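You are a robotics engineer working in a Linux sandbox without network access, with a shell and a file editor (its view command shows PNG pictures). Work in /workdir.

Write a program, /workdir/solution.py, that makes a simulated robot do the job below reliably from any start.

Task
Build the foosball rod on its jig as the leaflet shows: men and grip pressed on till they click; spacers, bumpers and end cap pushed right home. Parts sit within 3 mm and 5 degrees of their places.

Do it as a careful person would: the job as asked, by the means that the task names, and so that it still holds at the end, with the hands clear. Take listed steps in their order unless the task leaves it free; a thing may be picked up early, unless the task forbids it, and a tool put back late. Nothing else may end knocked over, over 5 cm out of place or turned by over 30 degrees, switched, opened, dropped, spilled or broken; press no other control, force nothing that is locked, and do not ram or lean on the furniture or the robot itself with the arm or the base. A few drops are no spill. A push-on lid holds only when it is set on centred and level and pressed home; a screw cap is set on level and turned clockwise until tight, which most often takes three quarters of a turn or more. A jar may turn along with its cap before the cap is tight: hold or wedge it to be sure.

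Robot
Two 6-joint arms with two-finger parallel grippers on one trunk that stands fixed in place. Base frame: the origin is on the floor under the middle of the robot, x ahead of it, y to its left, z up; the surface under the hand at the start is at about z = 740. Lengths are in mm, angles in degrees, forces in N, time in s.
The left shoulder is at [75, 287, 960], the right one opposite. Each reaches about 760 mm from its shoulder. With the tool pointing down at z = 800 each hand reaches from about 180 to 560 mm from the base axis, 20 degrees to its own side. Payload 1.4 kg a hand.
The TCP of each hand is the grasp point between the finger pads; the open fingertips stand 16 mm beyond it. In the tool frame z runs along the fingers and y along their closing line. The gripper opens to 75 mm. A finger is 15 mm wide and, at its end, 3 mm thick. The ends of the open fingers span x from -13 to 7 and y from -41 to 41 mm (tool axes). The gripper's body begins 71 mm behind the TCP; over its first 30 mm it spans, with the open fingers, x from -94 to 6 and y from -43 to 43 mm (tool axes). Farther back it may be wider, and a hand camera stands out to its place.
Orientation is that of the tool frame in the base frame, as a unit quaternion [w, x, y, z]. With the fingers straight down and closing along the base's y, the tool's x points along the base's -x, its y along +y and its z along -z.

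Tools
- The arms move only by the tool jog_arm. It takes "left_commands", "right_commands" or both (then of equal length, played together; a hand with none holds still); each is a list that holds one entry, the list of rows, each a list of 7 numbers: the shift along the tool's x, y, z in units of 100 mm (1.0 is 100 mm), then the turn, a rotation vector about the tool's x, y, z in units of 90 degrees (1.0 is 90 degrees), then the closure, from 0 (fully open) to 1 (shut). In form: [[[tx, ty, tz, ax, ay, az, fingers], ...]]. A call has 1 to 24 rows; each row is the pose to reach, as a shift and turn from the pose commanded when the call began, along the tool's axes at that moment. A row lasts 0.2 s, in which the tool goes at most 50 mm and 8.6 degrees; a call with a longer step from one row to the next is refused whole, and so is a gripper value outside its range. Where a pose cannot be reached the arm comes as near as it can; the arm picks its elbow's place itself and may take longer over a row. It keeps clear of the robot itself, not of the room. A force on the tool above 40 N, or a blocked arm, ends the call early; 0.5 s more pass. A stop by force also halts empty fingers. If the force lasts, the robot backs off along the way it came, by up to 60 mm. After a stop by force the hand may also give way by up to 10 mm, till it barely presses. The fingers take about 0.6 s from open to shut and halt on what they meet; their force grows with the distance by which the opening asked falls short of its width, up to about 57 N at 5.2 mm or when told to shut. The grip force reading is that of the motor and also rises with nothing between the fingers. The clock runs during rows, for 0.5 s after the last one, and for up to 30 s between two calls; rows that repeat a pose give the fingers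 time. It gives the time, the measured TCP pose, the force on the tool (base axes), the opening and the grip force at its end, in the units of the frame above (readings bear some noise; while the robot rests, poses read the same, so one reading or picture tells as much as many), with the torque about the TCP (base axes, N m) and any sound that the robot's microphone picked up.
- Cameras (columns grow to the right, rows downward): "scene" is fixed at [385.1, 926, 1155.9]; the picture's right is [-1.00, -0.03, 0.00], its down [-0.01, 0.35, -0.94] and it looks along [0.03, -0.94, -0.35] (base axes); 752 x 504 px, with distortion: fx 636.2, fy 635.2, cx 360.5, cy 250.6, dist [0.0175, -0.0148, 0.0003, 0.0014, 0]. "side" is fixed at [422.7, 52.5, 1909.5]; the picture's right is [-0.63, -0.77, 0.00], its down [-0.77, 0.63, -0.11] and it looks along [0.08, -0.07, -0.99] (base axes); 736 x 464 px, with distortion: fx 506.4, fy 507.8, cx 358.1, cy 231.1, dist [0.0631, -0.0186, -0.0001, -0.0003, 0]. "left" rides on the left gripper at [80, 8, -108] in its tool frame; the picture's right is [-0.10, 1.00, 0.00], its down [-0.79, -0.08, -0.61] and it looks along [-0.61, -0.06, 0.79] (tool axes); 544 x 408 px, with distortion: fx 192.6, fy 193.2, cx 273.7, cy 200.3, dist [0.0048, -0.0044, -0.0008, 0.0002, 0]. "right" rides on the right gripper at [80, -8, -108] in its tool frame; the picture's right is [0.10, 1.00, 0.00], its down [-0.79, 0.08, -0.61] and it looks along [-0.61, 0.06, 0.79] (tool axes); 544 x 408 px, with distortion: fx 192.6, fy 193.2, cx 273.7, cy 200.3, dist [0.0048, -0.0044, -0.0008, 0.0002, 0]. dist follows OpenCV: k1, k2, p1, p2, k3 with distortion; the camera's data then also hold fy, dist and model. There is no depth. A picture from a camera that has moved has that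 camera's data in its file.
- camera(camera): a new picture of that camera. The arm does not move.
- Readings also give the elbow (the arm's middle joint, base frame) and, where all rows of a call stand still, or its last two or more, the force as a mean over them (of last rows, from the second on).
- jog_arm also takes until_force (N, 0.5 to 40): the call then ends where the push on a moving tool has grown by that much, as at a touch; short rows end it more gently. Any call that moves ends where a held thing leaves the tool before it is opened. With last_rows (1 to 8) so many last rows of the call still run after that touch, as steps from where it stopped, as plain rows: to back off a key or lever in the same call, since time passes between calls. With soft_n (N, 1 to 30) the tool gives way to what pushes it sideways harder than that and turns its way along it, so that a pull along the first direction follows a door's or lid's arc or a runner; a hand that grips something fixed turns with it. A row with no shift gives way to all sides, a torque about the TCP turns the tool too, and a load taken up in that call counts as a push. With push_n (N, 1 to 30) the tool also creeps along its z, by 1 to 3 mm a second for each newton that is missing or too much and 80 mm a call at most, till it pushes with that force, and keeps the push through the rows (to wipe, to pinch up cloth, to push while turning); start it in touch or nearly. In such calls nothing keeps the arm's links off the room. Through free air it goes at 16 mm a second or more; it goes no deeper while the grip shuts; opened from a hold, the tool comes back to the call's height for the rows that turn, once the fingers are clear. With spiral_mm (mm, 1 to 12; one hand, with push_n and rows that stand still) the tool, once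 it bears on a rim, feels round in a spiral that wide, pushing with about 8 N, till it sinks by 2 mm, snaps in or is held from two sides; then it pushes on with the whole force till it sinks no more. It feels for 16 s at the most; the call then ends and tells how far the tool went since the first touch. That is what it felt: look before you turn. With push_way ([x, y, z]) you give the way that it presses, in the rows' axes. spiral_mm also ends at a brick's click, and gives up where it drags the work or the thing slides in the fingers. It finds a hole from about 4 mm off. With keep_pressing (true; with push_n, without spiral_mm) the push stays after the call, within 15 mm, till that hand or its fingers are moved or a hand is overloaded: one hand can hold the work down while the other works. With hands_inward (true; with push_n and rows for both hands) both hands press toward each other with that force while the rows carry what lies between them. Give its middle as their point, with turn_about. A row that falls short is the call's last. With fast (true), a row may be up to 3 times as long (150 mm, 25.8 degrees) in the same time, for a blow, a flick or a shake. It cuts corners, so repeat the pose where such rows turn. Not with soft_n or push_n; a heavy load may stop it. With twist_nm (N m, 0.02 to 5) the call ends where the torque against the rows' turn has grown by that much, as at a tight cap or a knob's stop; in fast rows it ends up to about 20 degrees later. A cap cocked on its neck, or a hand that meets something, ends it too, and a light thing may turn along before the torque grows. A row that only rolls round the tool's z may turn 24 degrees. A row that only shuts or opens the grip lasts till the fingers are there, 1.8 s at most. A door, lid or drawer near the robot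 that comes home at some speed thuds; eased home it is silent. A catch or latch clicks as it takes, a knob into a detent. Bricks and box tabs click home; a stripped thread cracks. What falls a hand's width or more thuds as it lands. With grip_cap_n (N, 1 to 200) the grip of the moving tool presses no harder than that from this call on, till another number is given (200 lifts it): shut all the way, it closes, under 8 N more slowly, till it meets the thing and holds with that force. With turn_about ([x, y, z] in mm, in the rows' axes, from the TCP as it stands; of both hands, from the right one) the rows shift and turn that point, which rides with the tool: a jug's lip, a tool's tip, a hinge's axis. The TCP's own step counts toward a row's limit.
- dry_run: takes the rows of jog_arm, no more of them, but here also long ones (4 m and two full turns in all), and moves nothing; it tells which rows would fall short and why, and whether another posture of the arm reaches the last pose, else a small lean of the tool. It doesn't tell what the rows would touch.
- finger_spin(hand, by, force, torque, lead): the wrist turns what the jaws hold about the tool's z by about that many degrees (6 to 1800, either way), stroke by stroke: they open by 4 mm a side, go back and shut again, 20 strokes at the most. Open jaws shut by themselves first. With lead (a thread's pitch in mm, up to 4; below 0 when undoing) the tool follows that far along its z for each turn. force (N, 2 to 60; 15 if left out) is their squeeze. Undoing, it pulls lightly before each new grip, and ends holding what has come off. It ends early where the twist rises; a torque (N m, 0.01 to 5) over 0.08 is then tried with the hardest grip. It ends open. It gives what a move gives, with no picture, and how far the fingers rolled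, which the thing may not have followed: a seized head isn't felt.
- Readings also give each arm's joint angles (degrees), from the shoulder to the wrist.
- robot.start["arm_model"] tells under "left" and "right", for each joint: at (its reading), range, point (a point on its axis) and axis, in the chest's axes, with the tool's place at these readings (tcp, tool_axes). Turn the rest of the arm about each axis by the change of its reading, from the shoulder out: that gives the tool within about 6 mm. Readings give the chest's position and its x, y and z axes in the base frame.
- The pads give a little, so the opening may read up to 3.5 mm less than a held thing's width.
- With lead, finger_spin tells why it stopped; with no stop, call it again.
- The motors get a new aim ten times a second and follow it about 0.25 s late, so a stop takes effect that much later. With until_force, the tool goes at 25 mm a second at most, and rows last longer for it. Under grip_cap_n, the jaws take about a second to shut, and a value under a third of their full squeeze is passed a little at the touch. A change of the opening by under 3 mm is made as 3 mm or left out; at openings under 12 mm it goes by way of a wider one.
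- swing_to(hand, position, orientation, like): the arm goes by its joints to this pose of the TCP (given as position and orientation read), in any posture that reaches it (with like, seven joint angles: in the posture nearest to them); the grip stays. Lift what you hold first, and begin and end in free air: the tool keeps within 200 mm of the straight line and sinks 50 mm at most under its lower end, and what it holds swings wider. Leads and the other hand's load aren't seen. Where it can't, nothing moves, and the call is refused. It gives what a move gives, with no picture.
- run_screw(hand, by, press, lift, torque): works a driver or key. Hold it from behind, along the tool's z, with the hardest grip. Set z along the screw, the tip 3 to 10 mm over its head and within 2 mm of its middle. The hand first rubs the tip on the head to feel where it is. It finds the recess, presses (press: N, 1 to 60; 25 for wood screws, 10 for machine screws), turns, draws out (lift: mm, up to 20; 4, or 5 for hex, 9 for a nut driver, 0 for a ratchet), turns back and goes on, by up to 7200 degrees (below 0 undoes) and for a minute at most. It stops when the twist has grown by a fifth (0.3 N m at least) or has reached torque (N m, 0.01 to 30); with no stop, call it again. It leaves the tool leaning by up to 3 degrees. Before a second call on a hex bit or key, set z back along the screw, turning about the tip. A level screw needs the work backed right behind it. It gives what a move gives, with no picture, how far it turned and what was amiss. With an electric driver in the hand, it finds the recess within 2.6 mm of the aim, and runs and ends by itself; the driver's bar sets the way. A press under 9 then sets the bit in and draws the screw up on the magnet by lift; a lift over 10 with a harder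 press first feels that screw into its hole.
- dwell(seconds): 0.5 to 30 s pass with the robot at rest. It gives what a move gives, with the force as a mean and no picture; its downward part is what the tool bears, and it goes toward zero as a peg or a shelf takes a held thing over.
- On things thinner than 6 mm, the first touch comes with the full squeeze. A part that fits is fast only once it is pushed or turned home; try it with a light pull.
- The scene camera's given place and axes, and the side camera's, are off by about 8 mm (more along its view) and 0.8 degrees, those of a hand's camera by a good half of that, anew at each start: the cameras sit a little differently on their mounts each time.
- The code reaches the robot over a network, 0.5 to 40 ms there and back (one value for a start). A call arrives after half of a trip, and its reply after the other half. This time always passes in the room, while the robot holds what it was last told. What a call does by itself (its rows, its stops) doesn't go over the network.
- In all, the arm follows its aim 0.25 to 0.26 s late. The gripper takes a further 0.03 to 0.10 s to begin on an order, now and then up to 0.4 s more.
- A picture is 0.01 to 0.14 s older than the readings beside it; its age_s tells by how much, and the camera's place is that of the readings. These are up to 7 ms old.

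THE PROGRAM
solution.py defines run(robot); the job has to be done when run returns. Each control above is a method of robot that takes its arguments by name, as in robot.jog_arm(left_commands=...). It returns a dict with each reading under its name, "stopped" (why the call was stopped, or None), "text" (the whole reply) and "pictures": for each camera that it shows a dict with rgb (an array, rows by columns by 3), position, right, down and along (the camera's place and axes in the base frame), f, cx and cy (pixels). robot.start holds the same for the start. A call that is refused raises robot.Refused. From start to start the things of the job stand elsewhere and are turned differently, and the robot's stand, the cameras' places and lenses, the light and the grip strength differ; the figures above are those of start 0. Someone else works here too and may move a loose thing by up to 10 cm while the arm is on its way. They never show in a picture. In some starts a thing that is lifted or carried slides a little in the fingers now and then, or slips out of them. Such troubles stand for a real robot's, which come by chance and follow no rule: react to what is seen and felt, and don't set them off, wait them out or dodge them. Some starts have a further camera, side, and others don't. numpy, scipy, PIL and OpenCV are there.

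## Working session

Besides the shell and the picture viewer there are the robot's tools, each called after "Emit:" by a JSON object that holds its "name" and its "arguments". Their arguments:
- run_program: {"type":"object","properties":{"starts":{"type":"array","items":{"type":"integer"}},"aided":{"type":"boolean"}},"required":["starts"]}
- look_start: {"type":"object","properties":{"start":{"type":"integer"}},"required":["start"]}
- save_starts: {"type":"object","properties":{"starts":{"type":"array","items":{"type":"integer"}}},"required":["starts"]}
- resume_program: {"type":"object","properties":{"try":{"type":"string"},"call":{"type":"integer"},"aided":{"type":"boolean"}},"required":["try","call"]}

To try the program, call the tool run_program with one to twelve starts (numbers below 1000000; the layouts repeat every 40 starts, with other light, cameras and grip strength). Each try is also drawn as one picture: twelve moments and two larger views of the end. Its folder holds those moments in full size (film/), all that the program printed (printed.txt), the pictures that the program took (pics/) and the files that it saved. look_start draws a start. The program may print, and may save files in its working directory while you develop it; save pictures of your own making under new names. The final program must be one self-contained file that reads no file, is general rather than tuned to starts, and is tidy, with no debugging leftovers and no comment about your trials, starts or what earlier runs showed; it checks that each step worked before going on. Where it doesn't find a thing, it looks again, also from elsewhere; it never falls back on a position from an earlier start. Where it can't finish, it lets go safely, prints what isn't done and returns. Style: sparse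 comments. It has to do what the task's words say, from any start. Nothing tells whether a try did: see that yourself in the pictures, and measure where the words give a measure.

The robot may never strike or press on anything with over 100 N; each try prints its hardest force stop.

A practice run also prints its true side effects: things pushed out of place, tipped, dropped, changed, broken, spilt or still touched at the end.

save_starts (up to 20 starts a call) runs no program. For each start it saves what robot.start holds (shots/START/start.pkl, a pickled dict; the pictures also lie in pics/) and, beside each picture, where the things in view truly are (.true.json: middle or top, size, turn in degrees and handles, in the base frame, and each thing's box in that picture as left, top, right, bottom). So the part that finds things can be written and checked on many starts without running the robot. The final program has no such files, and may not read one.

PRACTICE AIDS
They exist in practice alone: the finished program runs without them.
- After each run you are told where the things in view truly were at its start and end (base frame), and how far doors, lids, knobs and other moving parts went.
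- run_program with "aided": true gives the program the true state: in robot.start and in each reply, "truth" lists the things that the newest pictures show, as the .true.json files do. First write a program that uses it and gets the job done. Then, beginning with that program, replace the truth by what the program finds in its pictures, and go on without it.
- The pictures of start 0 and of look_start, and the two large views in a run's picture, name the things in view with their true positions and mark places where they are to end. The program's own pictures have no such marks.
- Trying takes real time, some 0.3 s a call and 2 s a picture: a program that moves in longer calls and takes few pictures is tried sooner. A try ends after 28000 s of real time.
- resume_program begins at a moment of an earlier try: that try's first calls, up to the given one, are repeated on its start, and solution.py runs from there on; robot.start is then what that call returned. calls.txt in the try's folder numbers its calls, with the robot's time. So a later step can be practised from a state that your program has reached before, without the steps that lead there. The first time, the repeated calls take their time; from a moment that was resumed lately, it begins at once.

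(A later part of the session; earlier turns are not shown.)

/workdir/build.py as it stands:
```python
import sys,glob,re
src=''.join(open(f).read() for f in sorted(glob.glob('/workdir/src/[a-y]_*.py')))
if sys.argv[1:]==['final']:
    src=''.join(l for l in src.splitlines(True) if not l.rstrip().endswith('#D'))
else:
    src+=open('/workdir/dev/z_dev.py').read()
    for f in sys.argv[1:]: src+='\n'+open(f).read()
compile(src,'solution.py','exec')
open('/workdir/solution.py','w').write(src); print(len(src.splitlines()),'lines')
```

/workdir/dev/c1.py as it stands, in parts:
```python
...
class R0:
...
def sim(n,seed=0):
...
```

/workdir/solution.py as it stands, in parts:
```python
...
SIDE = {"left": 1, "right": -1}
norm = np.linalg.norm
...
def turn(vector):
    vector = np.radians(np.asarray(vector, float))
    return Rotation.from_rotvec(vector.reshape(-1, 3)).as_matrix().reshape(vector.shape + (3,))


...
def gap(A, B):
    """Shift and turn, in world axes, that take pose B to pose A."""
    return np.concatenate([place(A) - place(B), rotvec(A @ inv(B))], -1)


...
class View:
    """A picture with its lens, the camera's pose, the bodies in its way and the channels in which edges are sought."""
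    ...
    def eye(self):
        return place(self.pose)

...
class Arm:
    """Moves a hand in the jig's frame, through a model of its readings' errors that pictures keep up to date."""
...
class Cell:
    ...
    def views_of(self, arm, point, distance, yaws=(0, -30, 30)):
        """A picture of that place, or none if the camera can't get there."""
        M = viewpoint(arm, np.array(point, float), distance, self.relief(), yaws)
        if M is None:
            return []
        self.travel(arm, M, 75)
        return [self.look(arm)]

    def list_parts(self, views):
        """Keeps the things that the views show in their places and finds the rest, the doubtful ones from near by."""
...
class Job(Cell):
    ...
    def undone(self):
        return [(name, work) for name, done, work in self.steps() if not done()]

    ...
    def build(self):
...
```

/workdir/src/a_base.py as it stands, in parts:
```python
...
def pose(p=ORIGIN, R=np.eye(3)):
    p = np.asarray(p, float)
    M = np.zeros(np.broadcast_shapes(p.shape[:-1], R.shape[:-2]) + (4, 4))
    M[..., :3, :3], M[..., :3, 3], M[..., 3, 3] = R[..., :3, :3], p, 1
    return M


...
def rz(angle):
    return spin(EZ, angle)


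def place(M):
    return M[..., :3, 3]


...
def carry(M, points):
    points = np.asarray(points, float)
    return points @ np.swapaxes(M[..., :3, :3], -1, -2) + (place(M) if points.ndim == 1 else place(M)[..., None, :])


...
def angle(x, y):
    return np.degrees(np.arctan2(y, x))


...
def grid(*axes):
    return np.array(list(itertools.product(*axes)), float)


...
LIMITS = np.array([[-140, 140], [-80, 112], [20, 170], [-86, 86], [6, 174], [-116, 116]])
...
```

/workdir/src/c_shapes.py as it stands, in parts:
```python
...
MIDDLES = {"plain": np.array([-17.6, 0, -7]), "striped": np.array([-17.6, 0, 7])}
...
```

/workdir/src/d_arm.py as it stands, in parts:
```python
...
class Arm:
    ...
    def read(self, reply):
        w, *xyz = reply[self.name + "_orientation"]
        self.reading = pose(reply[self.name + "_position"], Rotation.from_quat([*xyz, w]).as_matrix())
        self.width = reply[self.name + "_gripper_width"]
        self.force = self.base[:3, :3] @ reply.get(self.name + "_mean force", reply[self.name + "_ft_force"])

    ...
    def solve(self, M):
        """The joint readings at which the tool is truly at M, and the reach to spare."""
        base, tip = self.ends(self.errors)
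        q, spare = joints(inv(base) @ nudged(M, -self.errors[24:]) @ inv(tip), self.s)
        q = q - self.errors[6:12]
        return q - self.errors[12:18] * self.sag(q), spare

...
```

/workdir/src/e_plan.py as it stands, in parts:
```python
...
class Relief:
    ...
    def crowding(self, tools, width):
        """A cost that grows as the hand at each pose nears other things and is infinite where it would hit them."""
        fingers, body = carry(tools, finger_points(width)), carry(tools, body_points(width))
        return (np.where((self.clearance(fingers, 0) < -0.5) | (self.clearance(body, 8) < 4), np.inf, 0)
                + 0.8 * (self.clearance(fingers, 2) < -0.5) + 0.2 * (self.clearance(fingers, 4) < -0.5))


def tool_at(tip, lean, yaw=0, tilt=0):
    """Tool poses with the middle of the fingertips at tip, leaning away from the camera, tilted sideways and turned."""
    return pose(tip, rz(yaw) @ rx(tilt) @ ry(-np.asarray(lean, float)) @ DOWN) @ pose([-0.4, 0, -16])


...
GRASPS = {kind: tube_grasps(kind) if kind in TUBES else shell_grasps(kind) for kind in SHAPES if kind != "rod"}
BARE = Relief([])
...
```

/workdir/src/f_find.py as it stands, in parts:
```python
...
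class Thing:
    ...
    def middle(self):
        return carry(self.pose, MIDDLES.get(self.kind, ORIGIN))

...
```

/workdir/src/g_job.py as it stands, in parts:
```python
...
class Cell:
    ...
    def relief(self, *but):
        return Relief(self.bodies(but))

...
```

View /workdir/v/a.png

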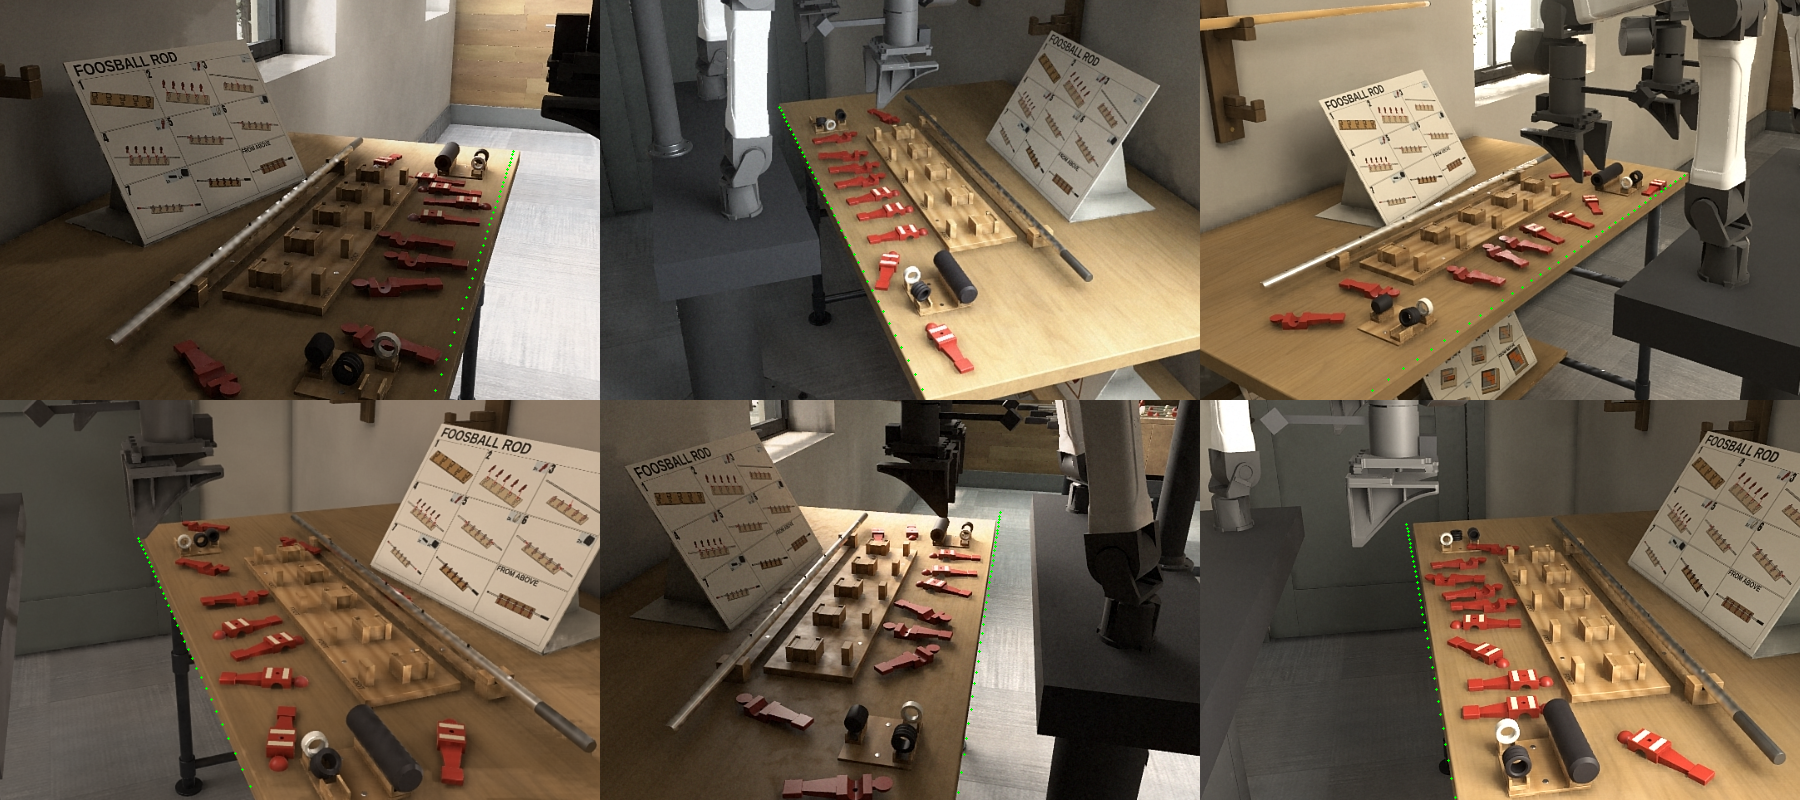

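```bash
cd /workdir; cat > /tmp/t.py <<'E'
import sys; sys.argv=['x']
exec(open('/workdir/dev/c1.py').read())
for n in (33,18,32):
    job=sim(n)
    for t in job.things:
        if t.kind in MIDDLES and t.middle[0]>-20:
            G=GRASPS[t.kind]; rel=job.relief(t); tools=t.pose@G.tools
            crowd=np.array([rel.crowding(M[None],o)[0] for M,o in zip(tools,G.openings)])
            for a in job.arms:
                q,spare=a.solve(tools); room=np.minimum(q - LIMITS[:, 0], LIMITS[:, 1] - q).min(-1)
                ok=np.isfinite(crowd)&(room>0)
                k=np.where(ok,spare,-999).argmax()
                _p(n,t.kind,t.middle.round(),round(angle(*t.pose[:2,0])),a.name,'best spare',spare[k].round(),k,place(G.tools[k]).round(),tools[k][:3,2].round(2),q[k].round(),'nocrowd',spare[(room>0)&(tools[:,2,2]<0)].max().round())
            # free orientation: fingertips at points of the shell
            for x in (-66,-4,30):
                lean,yaw,tilt,roll=grid(np.arange(30,86,5),np.arange(-60,61,10),[0],np.arange(-110,111,10)).T
                p=carry(t.pose,[x,0,0])*[1,1,0]+[0,0,6]
                T=tool_at(np.tile(p,(len(lean),1)),lean,yaw)@rz(roll)
                c=BARE.crowding(T,20); c2=rel.crowding(T,20)
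                for a in job.arms:
                    q,spare=a.solve(T); room=np.minimum(q - LIMITS[:, 0], LIMITS[:, 1] - q).min(-1)
                    k=np.where(np.isfinite(c2)&(room>0),spare,-999).argmax()
                    if spare[k]>-40: _p('    free',x,a.name,spare[k].round(),lean[k],yaw[k],roll[k])
E
python3 /tmp/t.py
```

```text
33 plain [-16. 443.   7.] 146 left best spare 81.0 75 [7. 4. 3.] [ 0.74 -0.19 -0.64] [-11.  60.  79.  -6.  71. -17.] nocrowd 145.0Traceback (most recent call last):
  File "/tmp/t.py", line 13, in <module>
    _p(n,t.kind,t.middle.round(),round(angle(*t.pose[:2,0])),a.name,'best spare',spare[k].round(),k,place(G.tools[k]).round(),tools[k][:3,2].round(2),q[k].round(),'nocrowd',spare[(room>0)&(tools[:,2,2]<0)].max().round())
                                                                                                                                                                             ~~~~~~~~~~~~~~~~~~~~~~~~~~~~~~~~~~~~^^
    return umr_maximum(a, axis, None, out, keepdims, initial, where)
ValueError: zero-size array to reduction operation maximum which has no identity
```

```bash
cd /workdir; sed -i "s/,'nocrowd',spare\[(room>0)&(tools\[:,2,2\]<0)\].max().round())/)/" /tmp/t.py; python3 /tmp/t.py | grep -v "spare -[0-9][0-9][0-9]"
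```

```text
33 plain [-16. 443.   7.] 146 left best spare 81.0 75 [7. 4. 3.] [ 0.74 -0.19 -0.64] [-11.  60.  79.  -6.  71. -17.]
    free -66 left 30.0 35.0 20.0 -90.0
    free -4 left 85.0 50.0 -10.0 0.0
    free 30 left 115.0 50.0 0.0 0.0
    free -66 right 16.0 35.0 0.0 -90.0
    free -4 right 23.0 35.0 0.0 -90.0
    free 30 right 25.0 35.0 10.0 -90.0
18 plain [ 46. 319.   8.] 111 left best spare 25.0 75 [7. 4. 3.] [ 0.5  -0.58 -0.64] [ -4.  73.  50.  22.  52. -40.]
    free -4 left 70.0 50.0 10.0 0.0
    free 30 left 78.0 50.0 20.0 0.0
32 plain [ 34. 463.   7.] 99 left best spare 46.0 398 [-58.   9.   3.] [ 0.66 -0.39 -0.64] [-10.  67.  63.   8.  60. -29.]
    free -66 left 62.0 50.0 -20.0 0.0
    free -4 left 77.0 50.0 0.0 0.0
    free 30 left 78.0 50.0 10.0 0.0
```

```bash
cd /workdir; for d in runs/020_start*; do echo $d $(stat -c %w $d/log.txt | cut -c12-19) $(stat -c %y $d/log.txt | cut -c12-19) $(tail -1 $d/log.txt); done
```

```text
runs/020_start0 14:41:20 15:10:32 == end 614 t=850.3 cpu=62
runs/020_start1 14:40:36 15:14:00 == end 804 t=1179.7 cpu=128
runs/020_start10 14:42:14 14:53:17 == end 320 t=423.4 cpu=54
runs/020_start11 14:40:37 15:43:39 == end 2123 t=1834.8 cpu=261
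runs/020_start12 14:40:37 15:10:10 == end 624 t=832.9 cpu=62
runs/020_start14 14:41:19 14:52:42 == end 320 t=423.9 cpu=50
runs/020_start15 14:42:11 14:50:54 == end 247 t=332.5 cpu=39
runs/020_start16 14:41:20 14:58:56 == end 415 t=520.2 cpu=52
runs/020_start5 14:41:16 15:17:56 == end 905 t=1124.0 cpu=82
runs/020_start6 14:40:35 14:50:23 == end 261 t=385.3 cpu=54
runs/020_start7 14:42:14 14:51:59 == end 271 t=360.3 cpu=37
runs/020_start9 14:42:13 14:51:57 == end 271 t=394.9 cpu=50
```

```bash
cd /workdir; python3 build.py; python3 -m pyflakes solution.py 2>&1 | head; cat > /tmp/t.py <<'E'
import sys; sys.argv=['x']
exec(open('/workdir/dev/c1.py').read())
# smoke test of the motion code with an ideal robot and stubbed sight
class Ideal(R0):
    def __init__(s,n):
        R0.__init__(s,n); s.P={}; s.W={a:75 for a in SIDE}; s.n=0
        for a in SIDE:
            w,*xyz=s.start[a+'_orientation']; s.P[a]=pose(s.start[a+'_position'],Rotation.from_quat([*xyz,w]).as_matrix())
    def jog_arm(s,**k):
        s.n+=1; r={'stopped':None,'text':'heard: snap'}
        for a in SIDE:
            if a+'_commands' in k:
                rows=np.array(k[a+'_commands'][0]); assert len(rows)<=24
                Ms=pose(rows[:,:3]*100,turn(rows[:,3:6]*90)); d=gap(Ms,np.r_[[np.eye(4)],Ms[:-1]]); assert norm(d[:,:3],axis=1).max()<=50 and norm(d[:,3:],axis=1).max()<=8.6
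                s.P[a]=s.P[a]@Ms[-1]; s.W[a]=max(15,75*(1-rows[-1,6]))
            x,y,z,w=Rotation.from_matrix(s.P[a][:3,:3]).as_quat()
            r.update({a+'_position':place(s.P[a]),a+'_orientation':[w,x,y,z],a+'_gripper_width':s.W[a],a+'_ft_force':np.zeros(3),a+'_gripper_force':0})
        return r
    def camera(s,camera): return s.start
def true_of(*a): return ''
job=sim(5); job.__class__=Job; job.robot=Ideal(5)
for a in job.arms: a.robot=job.robot
class F:
    def __init__(s,views,bodies,centre,cov,*a,**k): s.x=np.zeros(6); s.move=np.eye(4); s.cov=cov*0.5; s.score=0.6; s.count=100
Fit=F
Arm.view=lambda self: View(self.robot.start['pictures'][self.name])
in_nest=lambda *a: True
rod_is_in=lambda *a: True
print=lambda *a,**k: _p(*a) if str(a[0]).startswith(('Trouble','missing')) else None
Job.take_stock=lambda self: None
job.build(); _p(job.undone(), job.robot.n)
job.things.pop(); job.things=[t for t in job.things if t.kind!='bumper']
job.list_parts(job.views_of(job.arms[0],(-105,110,0),320))
E
python3 /tmp/t.py 2>&1 | tail -20
```

```text
2055 lines
python3.13: No module named pyflakes
[('the left spacer', <function Job.steps.<locals>.tube.<locals>.<lambda> at 0x7fa94cdce660>), ('the right spacer', <function Job.steps.<locals>.tube.<locals>.<lambda> at 0x7fa94cdcdda0>), ('the left bumper', <function Job.steps.<locals>.tube.<locals>.<lambda> at 0x7fa94cdce520>), ('the right bumper', <function Job.steps.<locals>.tube.<locals>.<lambda> at 0x7fa94cdce3e0>), ('the left end cap', <function Job.steps.<locals>.tube.<locals>.<lambda> at 0x7fa94cdce020>), ('the right grip', <function Job.steps.<locals>.tube.<locals>.<lambda> at 0x7fa94cdce340>)] 261
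missing ['bumper', 'grip']
```

Emit:
{"name": "run_program", "arguments": {"starts": [1,2,3,4,6,7,9,10,11,14,15,16]}}

```text
start 1: the program ran to its end; ended at 1407 s after 1002 calls; force stops 0; side effects: none; picture: runs/023_start1/film.png
truly, at the start (base frame, mm): plain man shell middle [349.0, 354.0, 747.0], turned 157.0 degrees; plain man shell middle [429.0, 357.0, 747.0], turned -172.0 degrees; plain man shell middle [531.0, 542.0, 747.0], turned 100.0 degrees; plain man shell middle [374.0, 227.0, 747.0], turned 100.0 degrees; plain man shell middle [399.0, 135.0, 747.0], turned -85.0 degrees; spare foosball rod middle [629.0, 120.0, 770.0], turned 0.0 degrees; spacer ring middle [360.0, 485.0, 769.0], turned 180.0 degrees; rod bumper middle [360.0, 540.0, 769.0], turned -28.0 degrees; rod end cap middle [424.0, 515.0, 768.0], turned 90.0 degrees; spacer ring middle [360.0, -245.0, 769.0], turned 0.0 degrees; rod bumper middle [360.0, -300.0, 769.0], turned 24.0 degrees; striped man shell middle [376.0, -23.0, 747.0], turned -87.0 degrees; striped man shell middle [382.0, -169.0, 747.0], turned -83.0 degrees; striped man shell middle [367.0, 51.0, 747.0], turned -86.0 degrees; striped man shell middle [381.0, -92.0, 747.0], turned -79.0 degrees; striped man shell middle [522.0, -279.0, 747.0], turned 132.0 degrees
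truly, at the end (base frame, mm): plain man shell middle [527.0, 361.0, 781.0], turned -90.0 degrees; plain man shell middle [527.0, 240.0, 781.0], turned -90.0 degrees; plain man shell middle [527.0, 0.0, 781.0], turned -90.0 degrees; plain man shell middle [527.0, -119.0, 781.0], turned -90.0 degrees; plain man shell middle [527.0, 120.0, 781.0], turned -90.0 degrees; spare foosball rod middle [545.0, 103.0, 788.0], turned 0.0 degrees; spacer ring middle [545.0, 382.0, 787.0], turned 0.0 degrees; rod bumper middle [360.0, 540.0, 769.0], turned -28.0 degrees; rod end cap middle [424.0, 515.0, 768.0], turned 90.0 degrees; spacer ring middle [545.0, -308.0, 787.0], turned 3.0 degrees; rod bumper middle [360.0, -300.0, 769.0], turned 24.0 degrees; striped man shell middle [527.0, 120.0, 795.0], turned -90.0 degrees; striped man shell middle [527.0, -120.0, 795.0], turned -89.0 degrees; striped man shell middle [527.0, 241.0, 795.0], turned -90.0 degrees; striped man shell middle [527.0, 1.0, 795.0], turned -90.0 degrees; striped man shell middle [527.0, 360.0, 795.0], turned -90.0 degrees
Trouble with the plain shells: the plain shell isn't where it was expected.
Trouble with the rod: the rod's pins aren't in their holes.
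Trouble with the left spacer: the spacer slipped out of the hand.
Trouble with the right spacer: the spacer isn't where it was expected.
Trouble with the right spacer: a spacer wasn't found.
Trouble with the right spacer: a spacer wasn't found.
Trouble with the right spacer: a spacer wasn't found.
Trouble with the right spacer: a spacer wasn't found.
Trouble with the right spacer: a spacer wasn't found.
Trouble with the right spacer: a spacer wasn't found.
Not done: the right spacer, the left bumper, the right bumper, the left end cap, the right grip
== end 1002 t=1406.5 cpu=148

start 2: the program ran to its end; ended at 1162 s after 779 calls; force stops 0; side effects: none; picture: runs/023_start2/film.png
truly, at the start (base frame, mm): plain man shell middle [578.0, 373.0, 747.0], turned 141.0 degrees; plain man shell middle [442.0, 186.0, 747.0], turned -21.0 degrees; plain man shell middle [419.0, 91.0, 747.0], turned 90.0 degrees; plain man shell middle [452.0, 21.0, 747.0], turned -90.0 degrees; plain man shell middle [439.0, -61.0, 747.0], turned -71.0 degrees; spare foosball rod middle [679.0, -80.0, 770.0], turned 0.0 degrees; spacer ring middle [443.0, 315.0, 749.0], turned 78.0 degrees; rod bumper middle [472.0, 355.0, 758.0], turned 35.0 degrees; rod end cap middle [474.0, 315.0, 768.0], turned 90.0 degrees; spacer ring middle [410.0, -445.0, 769.0], turned 0.0 degrees; rod bumper middle [438.0, -478.0, 758.0], turned 11.0 degrees; striped man shell middle [452.0, -130.0, 747.0], turned -92.0 degrees; striped man shell middle [449.0, -195.0, 747.0], turned -90.0 degrees; striped man shell middle [443.0, -245.0, 747.0], turned -90.0 degrees; striped man shell middle [426.0, -309.0, 747.0], turned -83.0 degrees; striped man shell middle [603.0,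 -535.0, 747.0], turned 29.0 degrees
truly, at the end (base frame, mm): plain man shell middle [577.0, 40.0, 781.0], turned -90.0 degrees; plain man shell middle [577.0, 160.0, 781.0], turned -90.0 degrees; plain man shell middle [577.0, -80.0, 781.0], turned -90.0 degrees; plain man shell middle [578.0, -200.0, 781.0], turned -90.0 degrees; plain man shell middle [578.0, -320.0, 781.0], turned -90.0 degrees; spare foosball rod middle [595.0, -79.0, 788.0], turned -180.0 degrees; spacer ring middle [594.0, 182.0, 787.0], turned -180.0 degrees; rod bumper middle [594.0, 197.0, 787.0], turned 0.0 degrees; rod end cap middle [594.0, 379.0, 787.0], turned 180.0 degrees; spacer ring middle [596.0, -340.0, 787.0], turned 0.0 degrees; rod bumper middle [596.0, -356.0, 787.0], turned 0.0 degrees; striped man shell middle [577.0, 40.0, 795.0], turned -90.0 degrees; striped man shell middle [577.0, -80.0, 795.0], turned -90.0 degrees; striped man shell middle [578.0, -320.0, 795.0], turned -89.0 degrees; striped man shell middle [578.0, -200.0, 795.0], turned -90.0 degrees; striped man shell middle [577.0, 160.0, 795.0], turned -90.0 degrees
Trouble with the plain shells: the plain shell isn't where it was expected.
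Trouble with the rod: the striped shell isn't where it was expected.
Trouble with the right bumper: the bumper isn't where it was expected.
== end 779 t=1162.2 cpu=91

start 3: the program ran to its end; ended at 1259 s after 878 calls; force stops 0; side effects: none; picture: runs/023_start3/film.png
truly, at the start (base frame, mm): plain man shell middle [614.0, 330.0, 747.0], turned 129.0 degrees; plain man shell middle [608.0, 488.0, 747.0], turned -64.0 degrees; plain man shell middle [481.0, 161.0, 747.0], turned 123.0 degrees; plain man shell middle [472.0, 76.0, 747.0], turned -87.0 degrees; plain man shell middle [502.0, 3.0, 747.0], turned -90.0 degrees; spare foosball rod middle [729.0, -30.0, 770.0], turned 0.0 degrees; spacer ring middle [460.0, 335.0, 769.0], turned 180.0 degrees; rod bumper middle [460.0, 386.0, 769.0], turned 137.0 degrees; rod end cap middle [524.0, 365.0, 768.0], turned 90.0 degrees; spacer ring middle [460.0, -395.0, 769.0], turned 0.0 degrees; rod bumper middle [495.0, -458.0, 758.0], turned 180.0 degrees; striped man shell middle [479.0, -64.0, 747.0], turned -110.0 degrees; striped man shell middle [463.0, -203.0, 747.0], turned 98.0 degrees; striped man shell middle [431.0, -435.0, 747.0], turned 11.0 degrees; striped man shell middle [651.0, -470.0, 747.0], turned -21.0 degrees; striped man shell middle [477.0, -310.0, 747.0], turned -84.0 degrees
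truly, at the end (base frame, mm): plain man shell middle [627.0, -30.0, 781.0], turned -90.0 degrees; plain man shell middle [627.0, 90.0, 781.0], turned -90.0 degrees; plain man shell middle [628.0, -150.0, 781.0], turned -90.0 degrees; plain man shell middle [627.0, 210.0, 781.0], turned -90.0 degrees; plain man shell middle [628.0, -270.0, 781.0], turned -90.0 degrees; spare foosball rod middle [645.0, -29.0, 788.0], turned 1.0 degrees; spacer ring middle [645.0, 232.0, 787.0], turned -180.0 degrees; rod bumper middle [645.0, 247.0, 787.0], turned -180.0 degrees; rod end cap middle [644.0, 430.0, 787.0], turned -180.0 degrees; spacer ring middle [646.0, -291.0, 787.0], turned -180.0 degrees; rod bumper middle [646.0, -306.0, 787.0], turned -180.0 degrees; striped man shell middle [627.0, 210.0, 795.0], turned -90.0 degrees; striped man shell middle [627.0, 90.0, 795.0], turned -90.0 degrees; striped man shell middle [627.0, -30.0, 795.0], turned -90.0 degrees; striped man shell middle [628.0, -150.0, 795.0], turned -90.0 degrees; striped man shell middle [628.0, -270.0, 795.0], turned -90.0 degrees
Trouble with the striped shells: the hand was stopped on its way.
Trouble with the right grip: the grip doesn't go on the rod.
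== end 878 t=1258.9 cpu=85

start 4: the program ran to its end; ended at 973 s after 679 calls; force stops 0; side effects: none; picture: runs/023_start4/film.png
truly, at the start (base frame, mm): plain man shell middle [335.0, 209.0, 747.0], turned -82.0 degrees; plain man shell middle [329.0, 101.0, 747.0], turned -102.0 degrees; plain man shell middle [493.0, 313.0, 747.0], turned -156.0 degrees; plain man shell middle [336.0, 26.0, 747.0], turned -93.0 degrees; plain man shell middle [332.0, -43.0, 747.0], turned -82.0 degrees; spare foosball rod middle [579.0, -80.0, 770.0], turned 0.0 degrees; spacer ring middle [338.0, 280.0, 757.0], turned 18.0 degrees; rod bumper middle [320.0, 298.0, 760.0], turned -78.0 degrees; rod end cap middle [374.0, 315.0, 768.0], turned 90.0 degrees; spacer ring middle [310.0, -445.0, 769.0], turned 0.0 degrees; rod bumper middle [307.0, -495.0, 770.0], turned 158.0 degrees; striped man shell middle [341.0, -113.0, 747.0], turned -84.0 degrees; striped man shell middle [344.0, -186.0, 747.0], turned -88.0 degrees; striped man shell middle [341.0, -277.0, 747.0], turned -91.0 degrees; striped man shell middle [288.0, -381.0, 747.0], turned -28.0 degrees; striped man shell middle [311.0, -600.0, 747.0], turned 8.0 degrees
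truly, at the end (base frame, mm): plain man shell middle [477.0, 160.0, 781.0], turned -90.0 degrees; plain man shell middle [477.0, -80.0, 781.0], turned -90.0 degrees; plain man shell middle [477.0, 40.0, 781.0], turned -90.0 degrees; plain man shell middle [478.0, -320.0, 781.0], turned -90.0 degrees; plain man shell middle [477.0, -200.0, 781.0], turned -90.0 degrees; spare foosball rod middle [495.0, -79.0, 788.0], turned 0.0 degrees; spacer ring middle [494.0, 182.0, 787.0], turned -180.0 degrees; rod bumper middle [494.0, 197.0, 787.0], turned 0.0 degrees; rod end cap middle [494.0, 380.0, 787.0], turned 180.0 degrees; spacer ring middle [495.0, -340.0, 787.0], turned 0.0 degrees; rod bumper middle [495.0, -355.0, 787.0], turned 0.0 degrees; striped man shell middle [477.0, 160.0, 795.0], turned -90.0 degrees; striped man shell middle [477.0, -80.0, 795.0], turned -90.0 degrees; striped man shell middle [477.0, -200.0, 795.0], turned -89.0 degrees; striped man shell middle [478.0, -320.0, 795.0], turned -89.0 degrees; striped man shell middle [477.0, 40.0, 795.0], turned -90.0 degrees
Trouble with the plain shells: the hand was stopped on its way.
Trouble with the plain shells: the plain shell isn't where it was expected.
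Trouble with the right spacer: the spacer isn't where it was expected.
== end 679 t=973.4 cpu=79

start 6: the program ran to its end; ended at 1539 s after 1115 calls; force stops 0; side effects: none; picture: runs/023_start6/film.png
truly, at the start (base frame, mm): plain man shell middle [623.0, 479.0, 747.0], turned -144.0 degrees; plain man shell middle [642.0, 303.0, 747.0], turned 81.0 degrees; plain man shell middle [498.0, 232.0, 747.0], turned -105.0 degrees; plain man shell middle [481.0, 103.0, 747.0], turned -58.0 degrees; plain man shell middle [481.0, 18.0, 747.0], turned -84.0 degrees; spare foosball rod middle [729.0, -30.0, 770.0], turned 0.0 degrees; spacer ring middle [464.0, 353.0, 758.0], turned 176.0 degrees; rod bumper middle [509.0, 394.0, 758.0], turned 0.0 degrees; rod end cap middle [524.0, 365.0, 768.0], turned 90.0 degrees; spacer ring middle [460.0, -390.0, 769.0], turned 1.0 degrees; rod bumper middle [458.0, -458.0, 771.0], turned -51.0 degrees; striped man shell middle [478.0, -50.0, 747.0], turned -95.0 degrees; striped man shell middle [479.0, -140.0, 747.0], turned 85.0 degrees; striped man shell middle [601.0, -427.0, 747.0], turned 148.0 degrees; striped man shell middle [487.0, -251.0, 747.0], turned -105.0 degrees; striped man shell middle [425.0, -424.0, 747.0], turned 8.0 degrees
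truly, at the end (base frame, mm): plain man shell middle [625.0, -30.0, 784.0], turned -90.0 degrees; plain man shell middle [625.0, 90.0, 784.0], turned -90.0 degrees; plain man shell middle [624.0, 210.0, 784.0], turned -90.0 degrees; plain man shell middle [627.0, -150.0, 781.0], turned -90.0 degrees; plain man shell middle [627.0, -270.0, 781.0], turned -90.0 degrees; spare foosball rod middle [644.0, -29.0, 789.0], turned 172.0 degrees; spacer ring middle [643.0, 232.0, 789.0], turned -179.0 degrees; rod bumper middle [642.0, 247.0, 789.0], turned 1.0 degrees; rod end cap middle [524.0, 365.0, 768.0], turned 90.0 degrees; spacer ring middle [645.0, -293.0, 788.0], turned 0.0 degrees; rod bumper middle [644.0, -497.0, 786.0], turned -15.0 degrees; striped man shell middle [627.0, -150.0, 795.0], turned -90.0 degrees; striped man shell middle [626.0, 90.0, 798.0], turned -89.0 degrees; striped man shell middle [626.0, 210.0, 799.0], turned -90.0 degrees; striped man shell middle [627.0, -270.0, 795.0], turned -90.0 degrees; striped man shell middle [627.0, -30.0, 798.0], turned -90.0 degrees
Trouble with the plain shells: the plain shell slipped out of the hand.
Trouble with the striped shells: the hand was stopped on its way.
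Trouble with the striped shells: the striped shell wasn't between the jaws.
Trouble with the left spacer: the spacer doesn't go on the rod.
Trouble with the left bumper: the bumper isn't where it was expected.
Trouble with the right bumper: the bumper isn't where it was expected.
Trouble with the right bumper: the bumper isn't where it was expected.
Trouble with the right bumper: the bumper isn't where it was expected.
Trouble with the right bumper: the bumper isn't where it was expected.
Trouble with the right bumper: the bumper isn't where it was expected.
Not done: the right bumper, the left end cap, the right grip
== end 1115 t=1539.0 cpu=124

start 7: the program ran to its end; ended at 1776 s after 1297 calls; force stops 0; side effects: rod spacer a on the floor; picture: runs/023_start7/film.png
truly, at the start (base frame, mm): plain man shell middle [633.0, 304.0, 747.0], turned 106.0 degrees; plain man shell middle [608.0, 461.0, 747.0], turned 153.0 degrees; plain man shell middle [494.0, 201.0, 747.0], turned 27.0 degrees; plain man shell middle [480.0, 103.0, 747.0], turned -92.0 degrees; plain man shell middle [487.0, 43.0, 747.0], turned -77.0 degrees; spare foosball rod middle [729.0, -30.0, 770.0], turned 0.0 degrees; spacer ring middle [460.0, 335.0, 769.0], turned 180.0 degrees; rod bumper middle [460.0, 390.0, 769.0], turned -28.0 degrees; rod end cap middle [524.0, 367.0, 768.0], turned -180.0 degrees; spacer ring middle [477.0, -413.0, 758.0], turned -7.0 degrees; rod bumper middle [460.0, -450.0, 769.0], turned 24.0 degrees; striped man shell middle [468.0, -75.0, 747.0], turned -78.0 degrees; striped man shell middle [485.0, -142.0, 747.0], turned -89.0 degrees; striped man shell middle [470.0, -193.0, 747.0], turned -88.0 degrees; striped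 man shell middle [495.0, -273.0, 747.0], turned -81.0 degrees; striped man shell middle [664.0, -446.0, 747.0], turned 176.0 degrees
truly, at the end (base frame, mm): plain man shell middle [628.0, 89.0, 781.0], turned -90.0 degrees; plain man shell middle [627.0, -151.0, 781.0], turned -90.0 degrees; plain man shell middle [627.0, -31.0, 781.0], turned -90.0 degrees; plain man shell middle [628.0, 209.0, 781.0], turned -90.0 degrees; plain man shell middle [627.0, -271.0, 781.0], turned -90.0 degrees; spare foosball rod middle [645.0, -31.0, 788.0], turned 180.0 degrees; spacer ring middle [-220.0, 513.0, 14.0], turned -39.0 degrees; rod bumper middle [460.0, 390.0, 769.0], turned -28.0 degrees; rod end cap middle [524.0, 367.0, 768.0], turned -180.0 degrees; spacer ring middle [646.0, 230.0, 787.0], turned 2.0 degrees; rod bumper middle [460.0, -450.0, 769.0], turned 24.0 degrees; striped man shell middle [628.0, 209.0, 795.0], turned -90.0 degrees; striped man shell middle [628.0, 89.0, 795.0], turned -89.0 degrees; striped man shell middle [627.0, -271.0, 795.0], turned -89.0 degrees; striped man shell middle [627.0, -31.0, 795.0], turned -90.0 degrees; striped man shell middle [627.0, -151.0, 795.0], turned -90.0 degrees
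Trouble with the plain shells: the plain shell doesn't go home.
Trouble with the plain shells: a plain shell isn't down in its nest.
Trouble with the plain shells: a plain shell isn't down in its nest.
Trouble with the plain shells: the hand doesn't get where it should.
Trouble with the plain shells: the hand was stopped on its way.
Trouble with the left spacer: the hand was stopped on its way.
Trouble with the left spacer: the hand doesn't get where it should.
Trouble with the right spacer: a spacer wasn't found.
Trouble with the right spacer: a spacer wasn't found.
Trouble with the right spacer: a spacer wasn't found.
Trouble with the right spacer: a spacer wasn't found.
Trouble with the right spacer: a spacer wasn't found.
Trouble with the right spacer: a spacer wasn't found.
Trouble with the right spacer: a spacer wasn't found.
Not done: the right spacer, the left bumper, the right bumper, the left end cap, the right grip
== end 1297 t=1776.5 cpu=191

start 9: the program ran to its end; ended at 1102 s after 761 calls; force stops 0; side effects: none; picture: runs/023_start9/film.png
truly, at the start (base frame, mm): plain man shell middle [506.0, 229.0, 747.0], turned -98.0 degrees; plain man shell middle [478.0, 157.0, 747.0], turned -93.0 degrees; plain man shell middle [445.0, 57.0, 747.0], turned 163.0 degrees; plain man shell middle [637.0, 334.0, 747.0], turned -11.0 degrees; plain man shell middle [479.0, -96.0, 747.0], turned -77.0 degrees; spare foosball rod middle [729.0, -80.0, 770.0], turned 0.0 degrees; spacer ring middle [466.0, 303.0, 758.0], turned -162.0 degrees; rod bumper middle [460.0, 340.0, 769.0], turned -28.0 degrees; rod end cap middle [524.0, 315.0, 768.0], turned 90.0 degrees; spacer ring middle [460.0, -445.0, 769.0], turned 0.0 degrees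; rod bumper middle [460.0, -500.0, 769.0], turned 24.0 degrees; striped man shell middle [481.0, -165.0, 747.0], turned -90.0 degrees; striped man shell middle [417.0, -435.0, 747.0], turned -1.0 degrees; striped man shell middle [487.0, -254.0, 747.0], turned -83.0 degrees; striped man shell middle [497.0, -335.0, 747.0], turned -91.0 degrees; striped man shell middle [667.0, -425.0, 747.0], turned 81.0 degrees
truly, at the end (base frame, mm): plain man shell middle [627.0, 40.0, 781.0], turned -90.0 degrees; plain man shell middle [627.0, -200.0, 781.0], turned -90.0 degrees; plain man shell middle [627.0, 160.0, 781.0], turned -90.0 degrees; plain man shell middle [627.0, -80.0, 781.0], turned -90.0 degrees; plain man shell middle [627.0, -320.0, 781.0], turned -90.0 degrees; spare foosball rod middle [645.0, -79.0, 788.0], turned 180.0 degrees; spacer ring middle [645.0, 182.0, 787.0], turned 180.0 degrees; rod bumper middle [645.0, 198.0, 787.0], turned 180.0 degrees; rod end cap middle [645.0, 379.0, 787.0], turned 180.0 degrees; spacer ring middle [644.0, -340.0, 787.0], turned 0.0 degrees; rod bumper middle [645.0, -355.0, 787.0], turned 0.0 degrees; striped man shell middle [627.0, -80.0, 795.0], turned -90.0 degrees; striped man shell middle [627.0, 41.0, 795.0], turned -91.0 degrees; striped man shell middle [627.0, -200.0, 795.0], turned -90.0 degrees; striped man shell middle [627.0, -320.0, 795.0], turned -90.0 degrees; striped man shell middle [627.0, 160.0, 795.0], turned -89.0 degrees
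Trouble with the right spacer: the spacer doesn't go on the rod.
== end 761 t=1102.0 cpu=72

start 10: the program ran to its end; ended at 1389 s after 998 calls; force stops 0; side effects: none; picture: runs/023_start10/film.png
truly, at the start (base frame, mm): plain man shell middle [560.0, 411.0, 747.0], turned -111.0 degrees; plain man shell middle [476.0, 326.0, 747.0], turned -83.0 degrees; plain man shell middle [457.0, 240.0, 747.0], turned 77.0 degrees; plain man shell middle [484.0, 166.0, 747.0], turned -76.0 degrees; plain man shell middle [494.0, 105.0, 747.0], turned -92.0 degrees; spare foosball rod middle [729.0, 70.0, 770.0], turned 0.0 degrees; spacer ring middle [460.0, 435.0, 769.0], turned 180.0 degrees; rod bumper middle [489.0, 506.0, 754.0], turned 40.0 degrees; rod end cap middle [524.0, 465.0, 768.0], turned 90.0 degrees; spacer ring middle [460.0, -295.0, 769.0], turned 0.0 degrees; rod bumper middle [460.0, -350.0, 769.0], turned 24.0 degrees; striped man shell middle [486.0, 41.0, 747.0], turned 81.0 degrees; striped man shell middle [629.0, -334.0, 747.0], turned 35.0 degrees; striped man shell middle [462.0, -54.0, 747.0], turned -143.0 degrees; striped man shell middle [492.0, -150.0, 747.0], turned -94.0 degrees; striped man shell middle [477.0, -216.0, 747.0], turned -95.0 degrees
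truly, at the end (base frame, mm): plain man shell middle [627.0, 310.0, 781.0], turned -90.0 degrees; plain man shell middle [627.0, 190.0, 781.0], turned -91.0 degrees; plain man shell middle [627.0, -50.0, 781.0], turned -90.0 degrees; plain man shell middle [627.0, 70.0, 781.0], turned -90.0 degrees; plain man shell middle [627.0, -170.0, 781.0], turned -90.0 degrees; spare foosball rod middle [645.0, 71.0, 788.0], turned 180.0 degrees; spacer ring middle [645.0, 332.0, 787.0], turned -180.0 degrees; rod bumper middle [645.0, 347.0, 787.0], turned 0.0 degrees; rod end cap middle [645.0, 529.0, 787.0], turned 179.0 degrees; spacer ring middle [645.0, -190.0, 787.0], turned 0.0 degrees; rod bumper middle [645.0, -205.0, 787.0], turned 0.0 degrees; striped man shell middle [627.0, 70.0, 795.0], turned -89.0 degrees; striped man shell middle [627.0, 189.0, 795.0], turned -88.0 degrees; striped man shell middle [627.0, 310.0, 795.0], turned -89.0 degrees; striped man shell middle [627.0, -50.0, 795.0], turned -90.0 degrees; striped man shell middle [627.0, -170.0, 795.0], turned -89.0 degrees
Trouble with the plain shells: the plain shell can't be made out in the hand.
Trouble with the plain shells: a plain shell isn't down in its nest.
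Trouble with the rod: the striped shell isn't where it was expected.
Trouble with the striped shells: the striped shell isn't where it was expected.
Trouble with the striped shells: the striped shell isn't where it was expected.
Trouble with the right spacer: the spacer isn't where it was expected.
Trouble with the left bumper: the bumper isn't where it was expected.
== end 998 t=1388.8 cpu=105

start 11: the program ran to its end; ended at 1380 s after 970 calls; force stops 0; side effects: none; picture: runs/023_start11/film.png
truly, at the start (base frame, mm): plain man shell middle [495.0, 343.0, 747.0], turned 112.0 degrees; plain man shell middle [517.0, 448.0, 747.0], turned 97.0 degrees; plain man shell middle [392.0, 234.0, 747.0], turned 105.0 degrees; plain man shell middle [388.0, 145.0, 747.0], turned -91.0 degrees; plain man shell middle [371.0, 51.0, 747.0], turned -91.0 degrees; spare foosball rod middle [629.0, 20.0, 770.0], turned 0.0 degrees; spacer ring middle [373.0, 401.0, 758.0], turned -180.0 degrees; rod bumper middle [360.0, 440.0, 769.0], turned -28.0 degrees; rod end cap middle [424.0, 415.0, 768.0], turned 90.0 degrees; spacer ring middle [365.0, -361.0, 758.0], turned 5.0 degrees; rod bumper middle [360.0, -400.0, 769.0], turned 24.0 degrees; striped man shell middle [379.0, -14.0, 747.0], turned -94.0 degrees; striped man shell middle [381.0, -91.0, 747.0], turned -92.0 degrees; striped man shell middle [395.0, -152.0, 747.0], turned -102.0 degrees; striped man shell middle [390.0, -250.0, 747.0], turned -80.0 degrees; striped man shell middle [551.0, -349.0, 747.0], turned 139.0 degrees
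truly, at the end (base frame, mm): plain man shell middle [527.0, -100.0, 781.0], turned -90.0 degrees; plain man shell middle [527.0, 20.0, 781.0], turned -90.0 degrees; plain man shell middle [528.0, -220.0, 781.0], turned -90.0 degrees; plain man shell middle [527.0, 260.0, 781.0], turned -90.0 degrees; plain man shell middle [527.0, 140.0, 781.0], turned -90.0 degrees; spare foosball rod middle [545.0, 21.0, 788.0], turned -180.0 degrees; spacer ring middle [545.0, 282.0, 787.0], turned -180.0 degrees; rod bumper middle [544.0, 298.0, 787.0], turned -180.0 degrees; rod end cap middle [544.0, 479.0, 787.0], turned 180.0 degrees; spacer ring middle [546.0, -240.0, 787.0], turned 1.0 degrees; rod bumper middle [546.0, -256.0, 787.0], turned 0.0 degrees; striped man shell middle [527.0, 140.0, 795.0], turned -90.0 degrees; striped man shell middle [527.0, 20.0, 795.0], turned -90.0 degrees; striped man shell middle [527.0, -100.0, 795.0], turned -90.0 degrees; striped man shell middle [528.0, -220.0, 795.0], turned -90.0 degrees; striped man shell middle [527.0, 260.0, 795.0], turned -90.0 degrees
Trouble with the plain shells: the plain shell isn't where it was expected.
Trouble with the rod: the rod's pins aren't in their holes.
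Trouble with the right bumper: the bumper doesn't go on the rod.
Trouble with the right grip: the grip doesn't go on the rod.
== end 970 t=1379.9 cpu=92

start 14: the program ran to its end; ended at 1554 s after 1148 calls; force stops 0; side effects: none; picture: runs/023_start14/film.png
truly, at the start (base frame, mm): plain man shell middle [376.0, 375.0, 747.0], turned -111.0 degrees; plain man shell middle [523.0, 487.0, 747.0], turned 4.0 degrees; plain man shell middle [392.0, 282.0, 747.0], turned -85.0 degrees; plain man shell middle [389.0, 210.0, 747.0], turned -93.0 degrees; plain man shell middle [397.0, 144.0, 747.0], turned -86.0 degrees; spare foosball rod middle [629.0, 120.0, 770.0], turned 0.0 degrees; spacer ring middle [360.0, 485.0, 769.0], turned 180.0 degrees; rod bumper middle [360.0, 549.0, 769.0], turned 179.0 degrees; rod end cap middle [424.0, 515.0, 768.0], turned 90.0 degrees; spacer ring middle [362.0, -266.0, 758.0], turned -5.0 degrees; rod bumper middle [360.0, -300.0, 769.0], turned 24.0 degrees; striped man shell middle [396.0, 89.0, 747.0], turned -87.0 degrees; striped man shell middle [393.0, -18.0, 747.0], turned -146.0 degrees; striped man shell middle [569.0, -226.0, 747.0], turned 111.0 degrees; striped man shell middle [402.0, -111.0, 747.0], turned -86.0 degrees; striped man shell middle [382.0, -175.0, 747.0], turned -101.0 degrees
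truly, at the end (base frame, mm): plain man shell middle [528.0, 0.0, 781.0], turned -90.0 degrees; plain man shell middle [527.0, 120.0, 781.0], turned -90.0 degrees; plain man shell middle [527.0, 360.0, 781.0], turned -90.0 degrees; plain man shell middle [527.0, 240.0, 781.0], turned -90.0 degrees; plain man shell middle [528.0, -120.0, 781.0], turned -90.0 degrees; spare foosball rod middle [545.0, 121.0, 788.0], turned -180.0 degrees; spacer ring middle [545.0, 382.0, 787.0], turned 0.0 degrees; rod bumper middle [545.0, 397.0, 787.0], turned 0.0 degrees; rod end cap middle [544.0, 580.0, 787.0], turned -180.0 degrees; spacer ring middle [545.0, -140.0, 787.0], turned 1.0 degrees; rod bumper middle [545.0, -156.0, 787.0], turned 0.0 degrees; striped man shell middle [527.0, 240.0, 795.0], turned -90.0 degrees; striped man shell middle [527.0, 120.0, 795.0], turned -90.0 degrees; striped man shell middle [527.0, 360.0, 795.0], turned -90.0 degrees; striped man shell middle [528.0, 0.0, 795.0], turned -90.0 degrees; striped man shell middle [528.0, -120.0, 795.0], turned -90.0 degrees
Trouble with the rod: the striped shell slipped out of the hand.
Trouble with the rod: the rod's pins aren't in their holes.
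Trouble with the rod: the rod's pins aren't in their holes.
Trouble with the left bumper: the hand was stopped on its way.
Trouble with the left bumper: the bumper slipped out of the hand.
Trouble with the left bumper: the bumper isn't where it was expected.
Trouble with the left bumper: the bumper isn't where it was expected.
Trouble with the right bumper: the bumper doesn't go on the rod.
== end 1148 t=1554.1 cpu=110

start 15: the program ran to its end; ended at 1217 s after 879 calls; force stops 0; side effects: none; picture: runs/023_start15/film.png
truly, at the start (base frame, mm): plain man shell middle [568.0, 440.0, 747.0], turned 125.0 degrees; plain man shell middle [409.0, 64.0, 747.0], turned -100.0 degrees; plain man shell middle [412.0, 180.0, 747.0], turned 73.0 degrees; plain man shell middle [574.0, 295.0, 747.0], turned -103.0 degrees; plain man shell middle [430.0, 5.0, 747.0], turned -89.0 degrees; spare foosball rod middle [679.0, -30.0, 770.0], turned 0.0 degrees; spacer ring middle [443.0, 329.0, 758.0], turned 176.0 degrees; rod bumper middle [450.0, 394.0, 758.0], turned -23.0 degrees; rod end cap middle [474.0, 365.0, 768.0], turned 171.0 degrees; spacer ring middle [410.0, -395.0, 769.0], turned 0.0 degrees; rod bumper middle [410.0, -450.0, 769.0], turned 24.0 degrees; striped man shell middle [448.0, -57.0, 747.0], turned -99.0 degrees; striped man shell middle [427.0, -141.0, 747.0], turned 100.0 degrees; striped man shell middle [430.0, -224.0, 747.0], turned 60.0 degrees; striped man shell middle [615.0, -423.0, 747.0], turned -180.0 degrees; striped man shell middle [436.0, -329.0, 747.0], turned -92.0 degrees
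truly, at the end (base frame, mm): plain man shell middle [577.0, -30.0, 781.0], turned -90.0 degrees; plain man shell middle [577.0, 90.0, 781.0], turned -90.0 degrees; plain man shell middle [578.0, -150.0, 781.0], turned -90.0 degrees; plain man shell middle [577.0, 210.0, 781.0], turned -90.0 degrees; plain man shell middle [578.0, -270.0, 781.0], turned -90.0 degrees; spare foosball rod middle [595.0, -29.0, 788.0], turned -180.0 degrees; spacer ring middle [595.0, 232.0, 787.0], turned -180.0 degrees; rod bumper middle [594.0, 247.0, 787.0], turned 0.0 degrees; rod end cap middle [594.0, 429.0, 787.0], turned -180.0 degrees; spacer ring middle [595.0, -290.0, 787.0], turned 0.0 degrees; rod bumper middle [596.0, -305.0, 787.0], turned 0.0 degrees; striped man shell middle [578.0, -150.0, 795.0], turned -90.0 degrees; striped man shell middle [577.0, -30.0, 795.0], turned -89.0 degrees; striped man shell middle [577.0, 90.0, 795.0], turned -90.0 degrees; striped man shell middle [577.0, 210.0, 795.0], turned -90.0 degrees; striped man shell middle [578.0, -270.0, 795.0], turned -90.0 degrees
Trouble with the plain shells: the hand was stopped on its way.
Trouble with the right grip: the grip doesn't go on the rod.
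== end 879 t=1217.1 cpu=85

start 16: the program ran to its end; ended at 1338 s after 945 calls; force stops 0; side effects: none; picture: runs/023_start16/film.png
truly, at the start (base frame, mm): plain man shell middle [542.0, 368.0, 747.0], turned -63.0 degrees; plain man shell middle [412.0, 305.0, 747.0], turned 138.0 degrees; plain man shell middle [425.0, 195.0, 747.0], turned -91.0 degrees; plain man shell middle [442.0, 124.0, 747.0], turned -100.0 degrees; plain man shell middle [452.0, 61.0, 747.0], turned -92.0 degrees; spare foosball rod middle [679.0, 20.0, 770.0], turned 0.0 degrees; spacer ring middle [414.0, 401.0, 758.0], turned -174.0 degrees; rod bumper middle [450.0, 443.0, 758.0], turned -18.0 degrees; rod end cap middle [474.0, 415.0, 768.0], turned 178.0 degrees; spacer ring middle [428.0, -362.0, 758.0], turned 0.0 degrees; rod bumper middle [410.0, -400.0, 769.0], turned 24.0 degrees; striped man shell middle [429.0, -16.0, 747.0], turned -84.0 degrees; striped man shell middle [439.0, -91.0, 747.0], turned -94.0 degrees; striped man shell middle [428.0, -142.0, 747.0], turned -89.0 degrees; striped man shell middle [439.0, -210.0, 747.0], turned -94.0 degrees; striped man shell middle [363.0, -315.0, 747.0], turned -176.0 degrees
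truly, at the end (base frame, mm): plain man shell middle [577.0, 140.0, 781.0], turned -90.0 degrees; plain man shell middle [577.0, 20.0, 781.0], turned -90.0 degrees; plain man shell middle [577.0, 260.0, 781.0], turned -90.0 degrees; plain man shell middle [577.0, -100.0, 781.0], turned -90.0 degrees; plain man shell middle [577.0, -220.0, 781.0], turned -91.0 degrees; spare foosball rod middle [595.0, 21.0, 788.0], turned -180.0 degrees; spacer ring middle [595.0, 282.0, 787.0], turned -180.0 degrees; rod bumper middle [595.0, 297.0, 787.0], turned 0.0 degrees; rod end cap middle [595.0, 479.0, 787.0], turned 180.0 degrees; spacer ring middle [595.0, -241.0, 787.0], turned -180.0 degrees; rod bumper middle [595.0, -256.0, 787.0], turned 0.0 degrees; striped man shell middle [577.0, 260.0, 795.0], turned -90.0 degrees; striped man shell middle [577.0, 140.0, 795.0], turned -90.0 degrees; striped man shell middle [577.0, 20.0, 795.0], turned -90.0 degrees; striped man shell middle [577.0, -100.0, 795.0], turned -90.0 degrees; striped man shell middle [577.0, -220.0, 795.0], turned -89.0 degrees
Trouble with the plain shells: a plain shell isn't down in its nest.
Trouble with the plain shells: the plain shell doesn't go home.
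Trouble with the right spacer: the hand was stopped on its way.
Trouble with the right spacer: the spacer slipped out of the hand.
Trouble with the right grip: the grip isn't where it was expected.
Trouble with the right grip: the grip lies where it can't be taken.
Trouble with the right grip: the grip lies where it can't be taken.
Trouble with the right grip: the grip lies where it can't be taken.
Trouble with the right grip: the grip lies where it can't be taken.
Trouble with the right grip: the grip lies where it can't be taken.
Trouble with the right grip: the grip lies where it can't be taken.
Not done: the right grip
== end 945 t=1337.7 cpu=108
```

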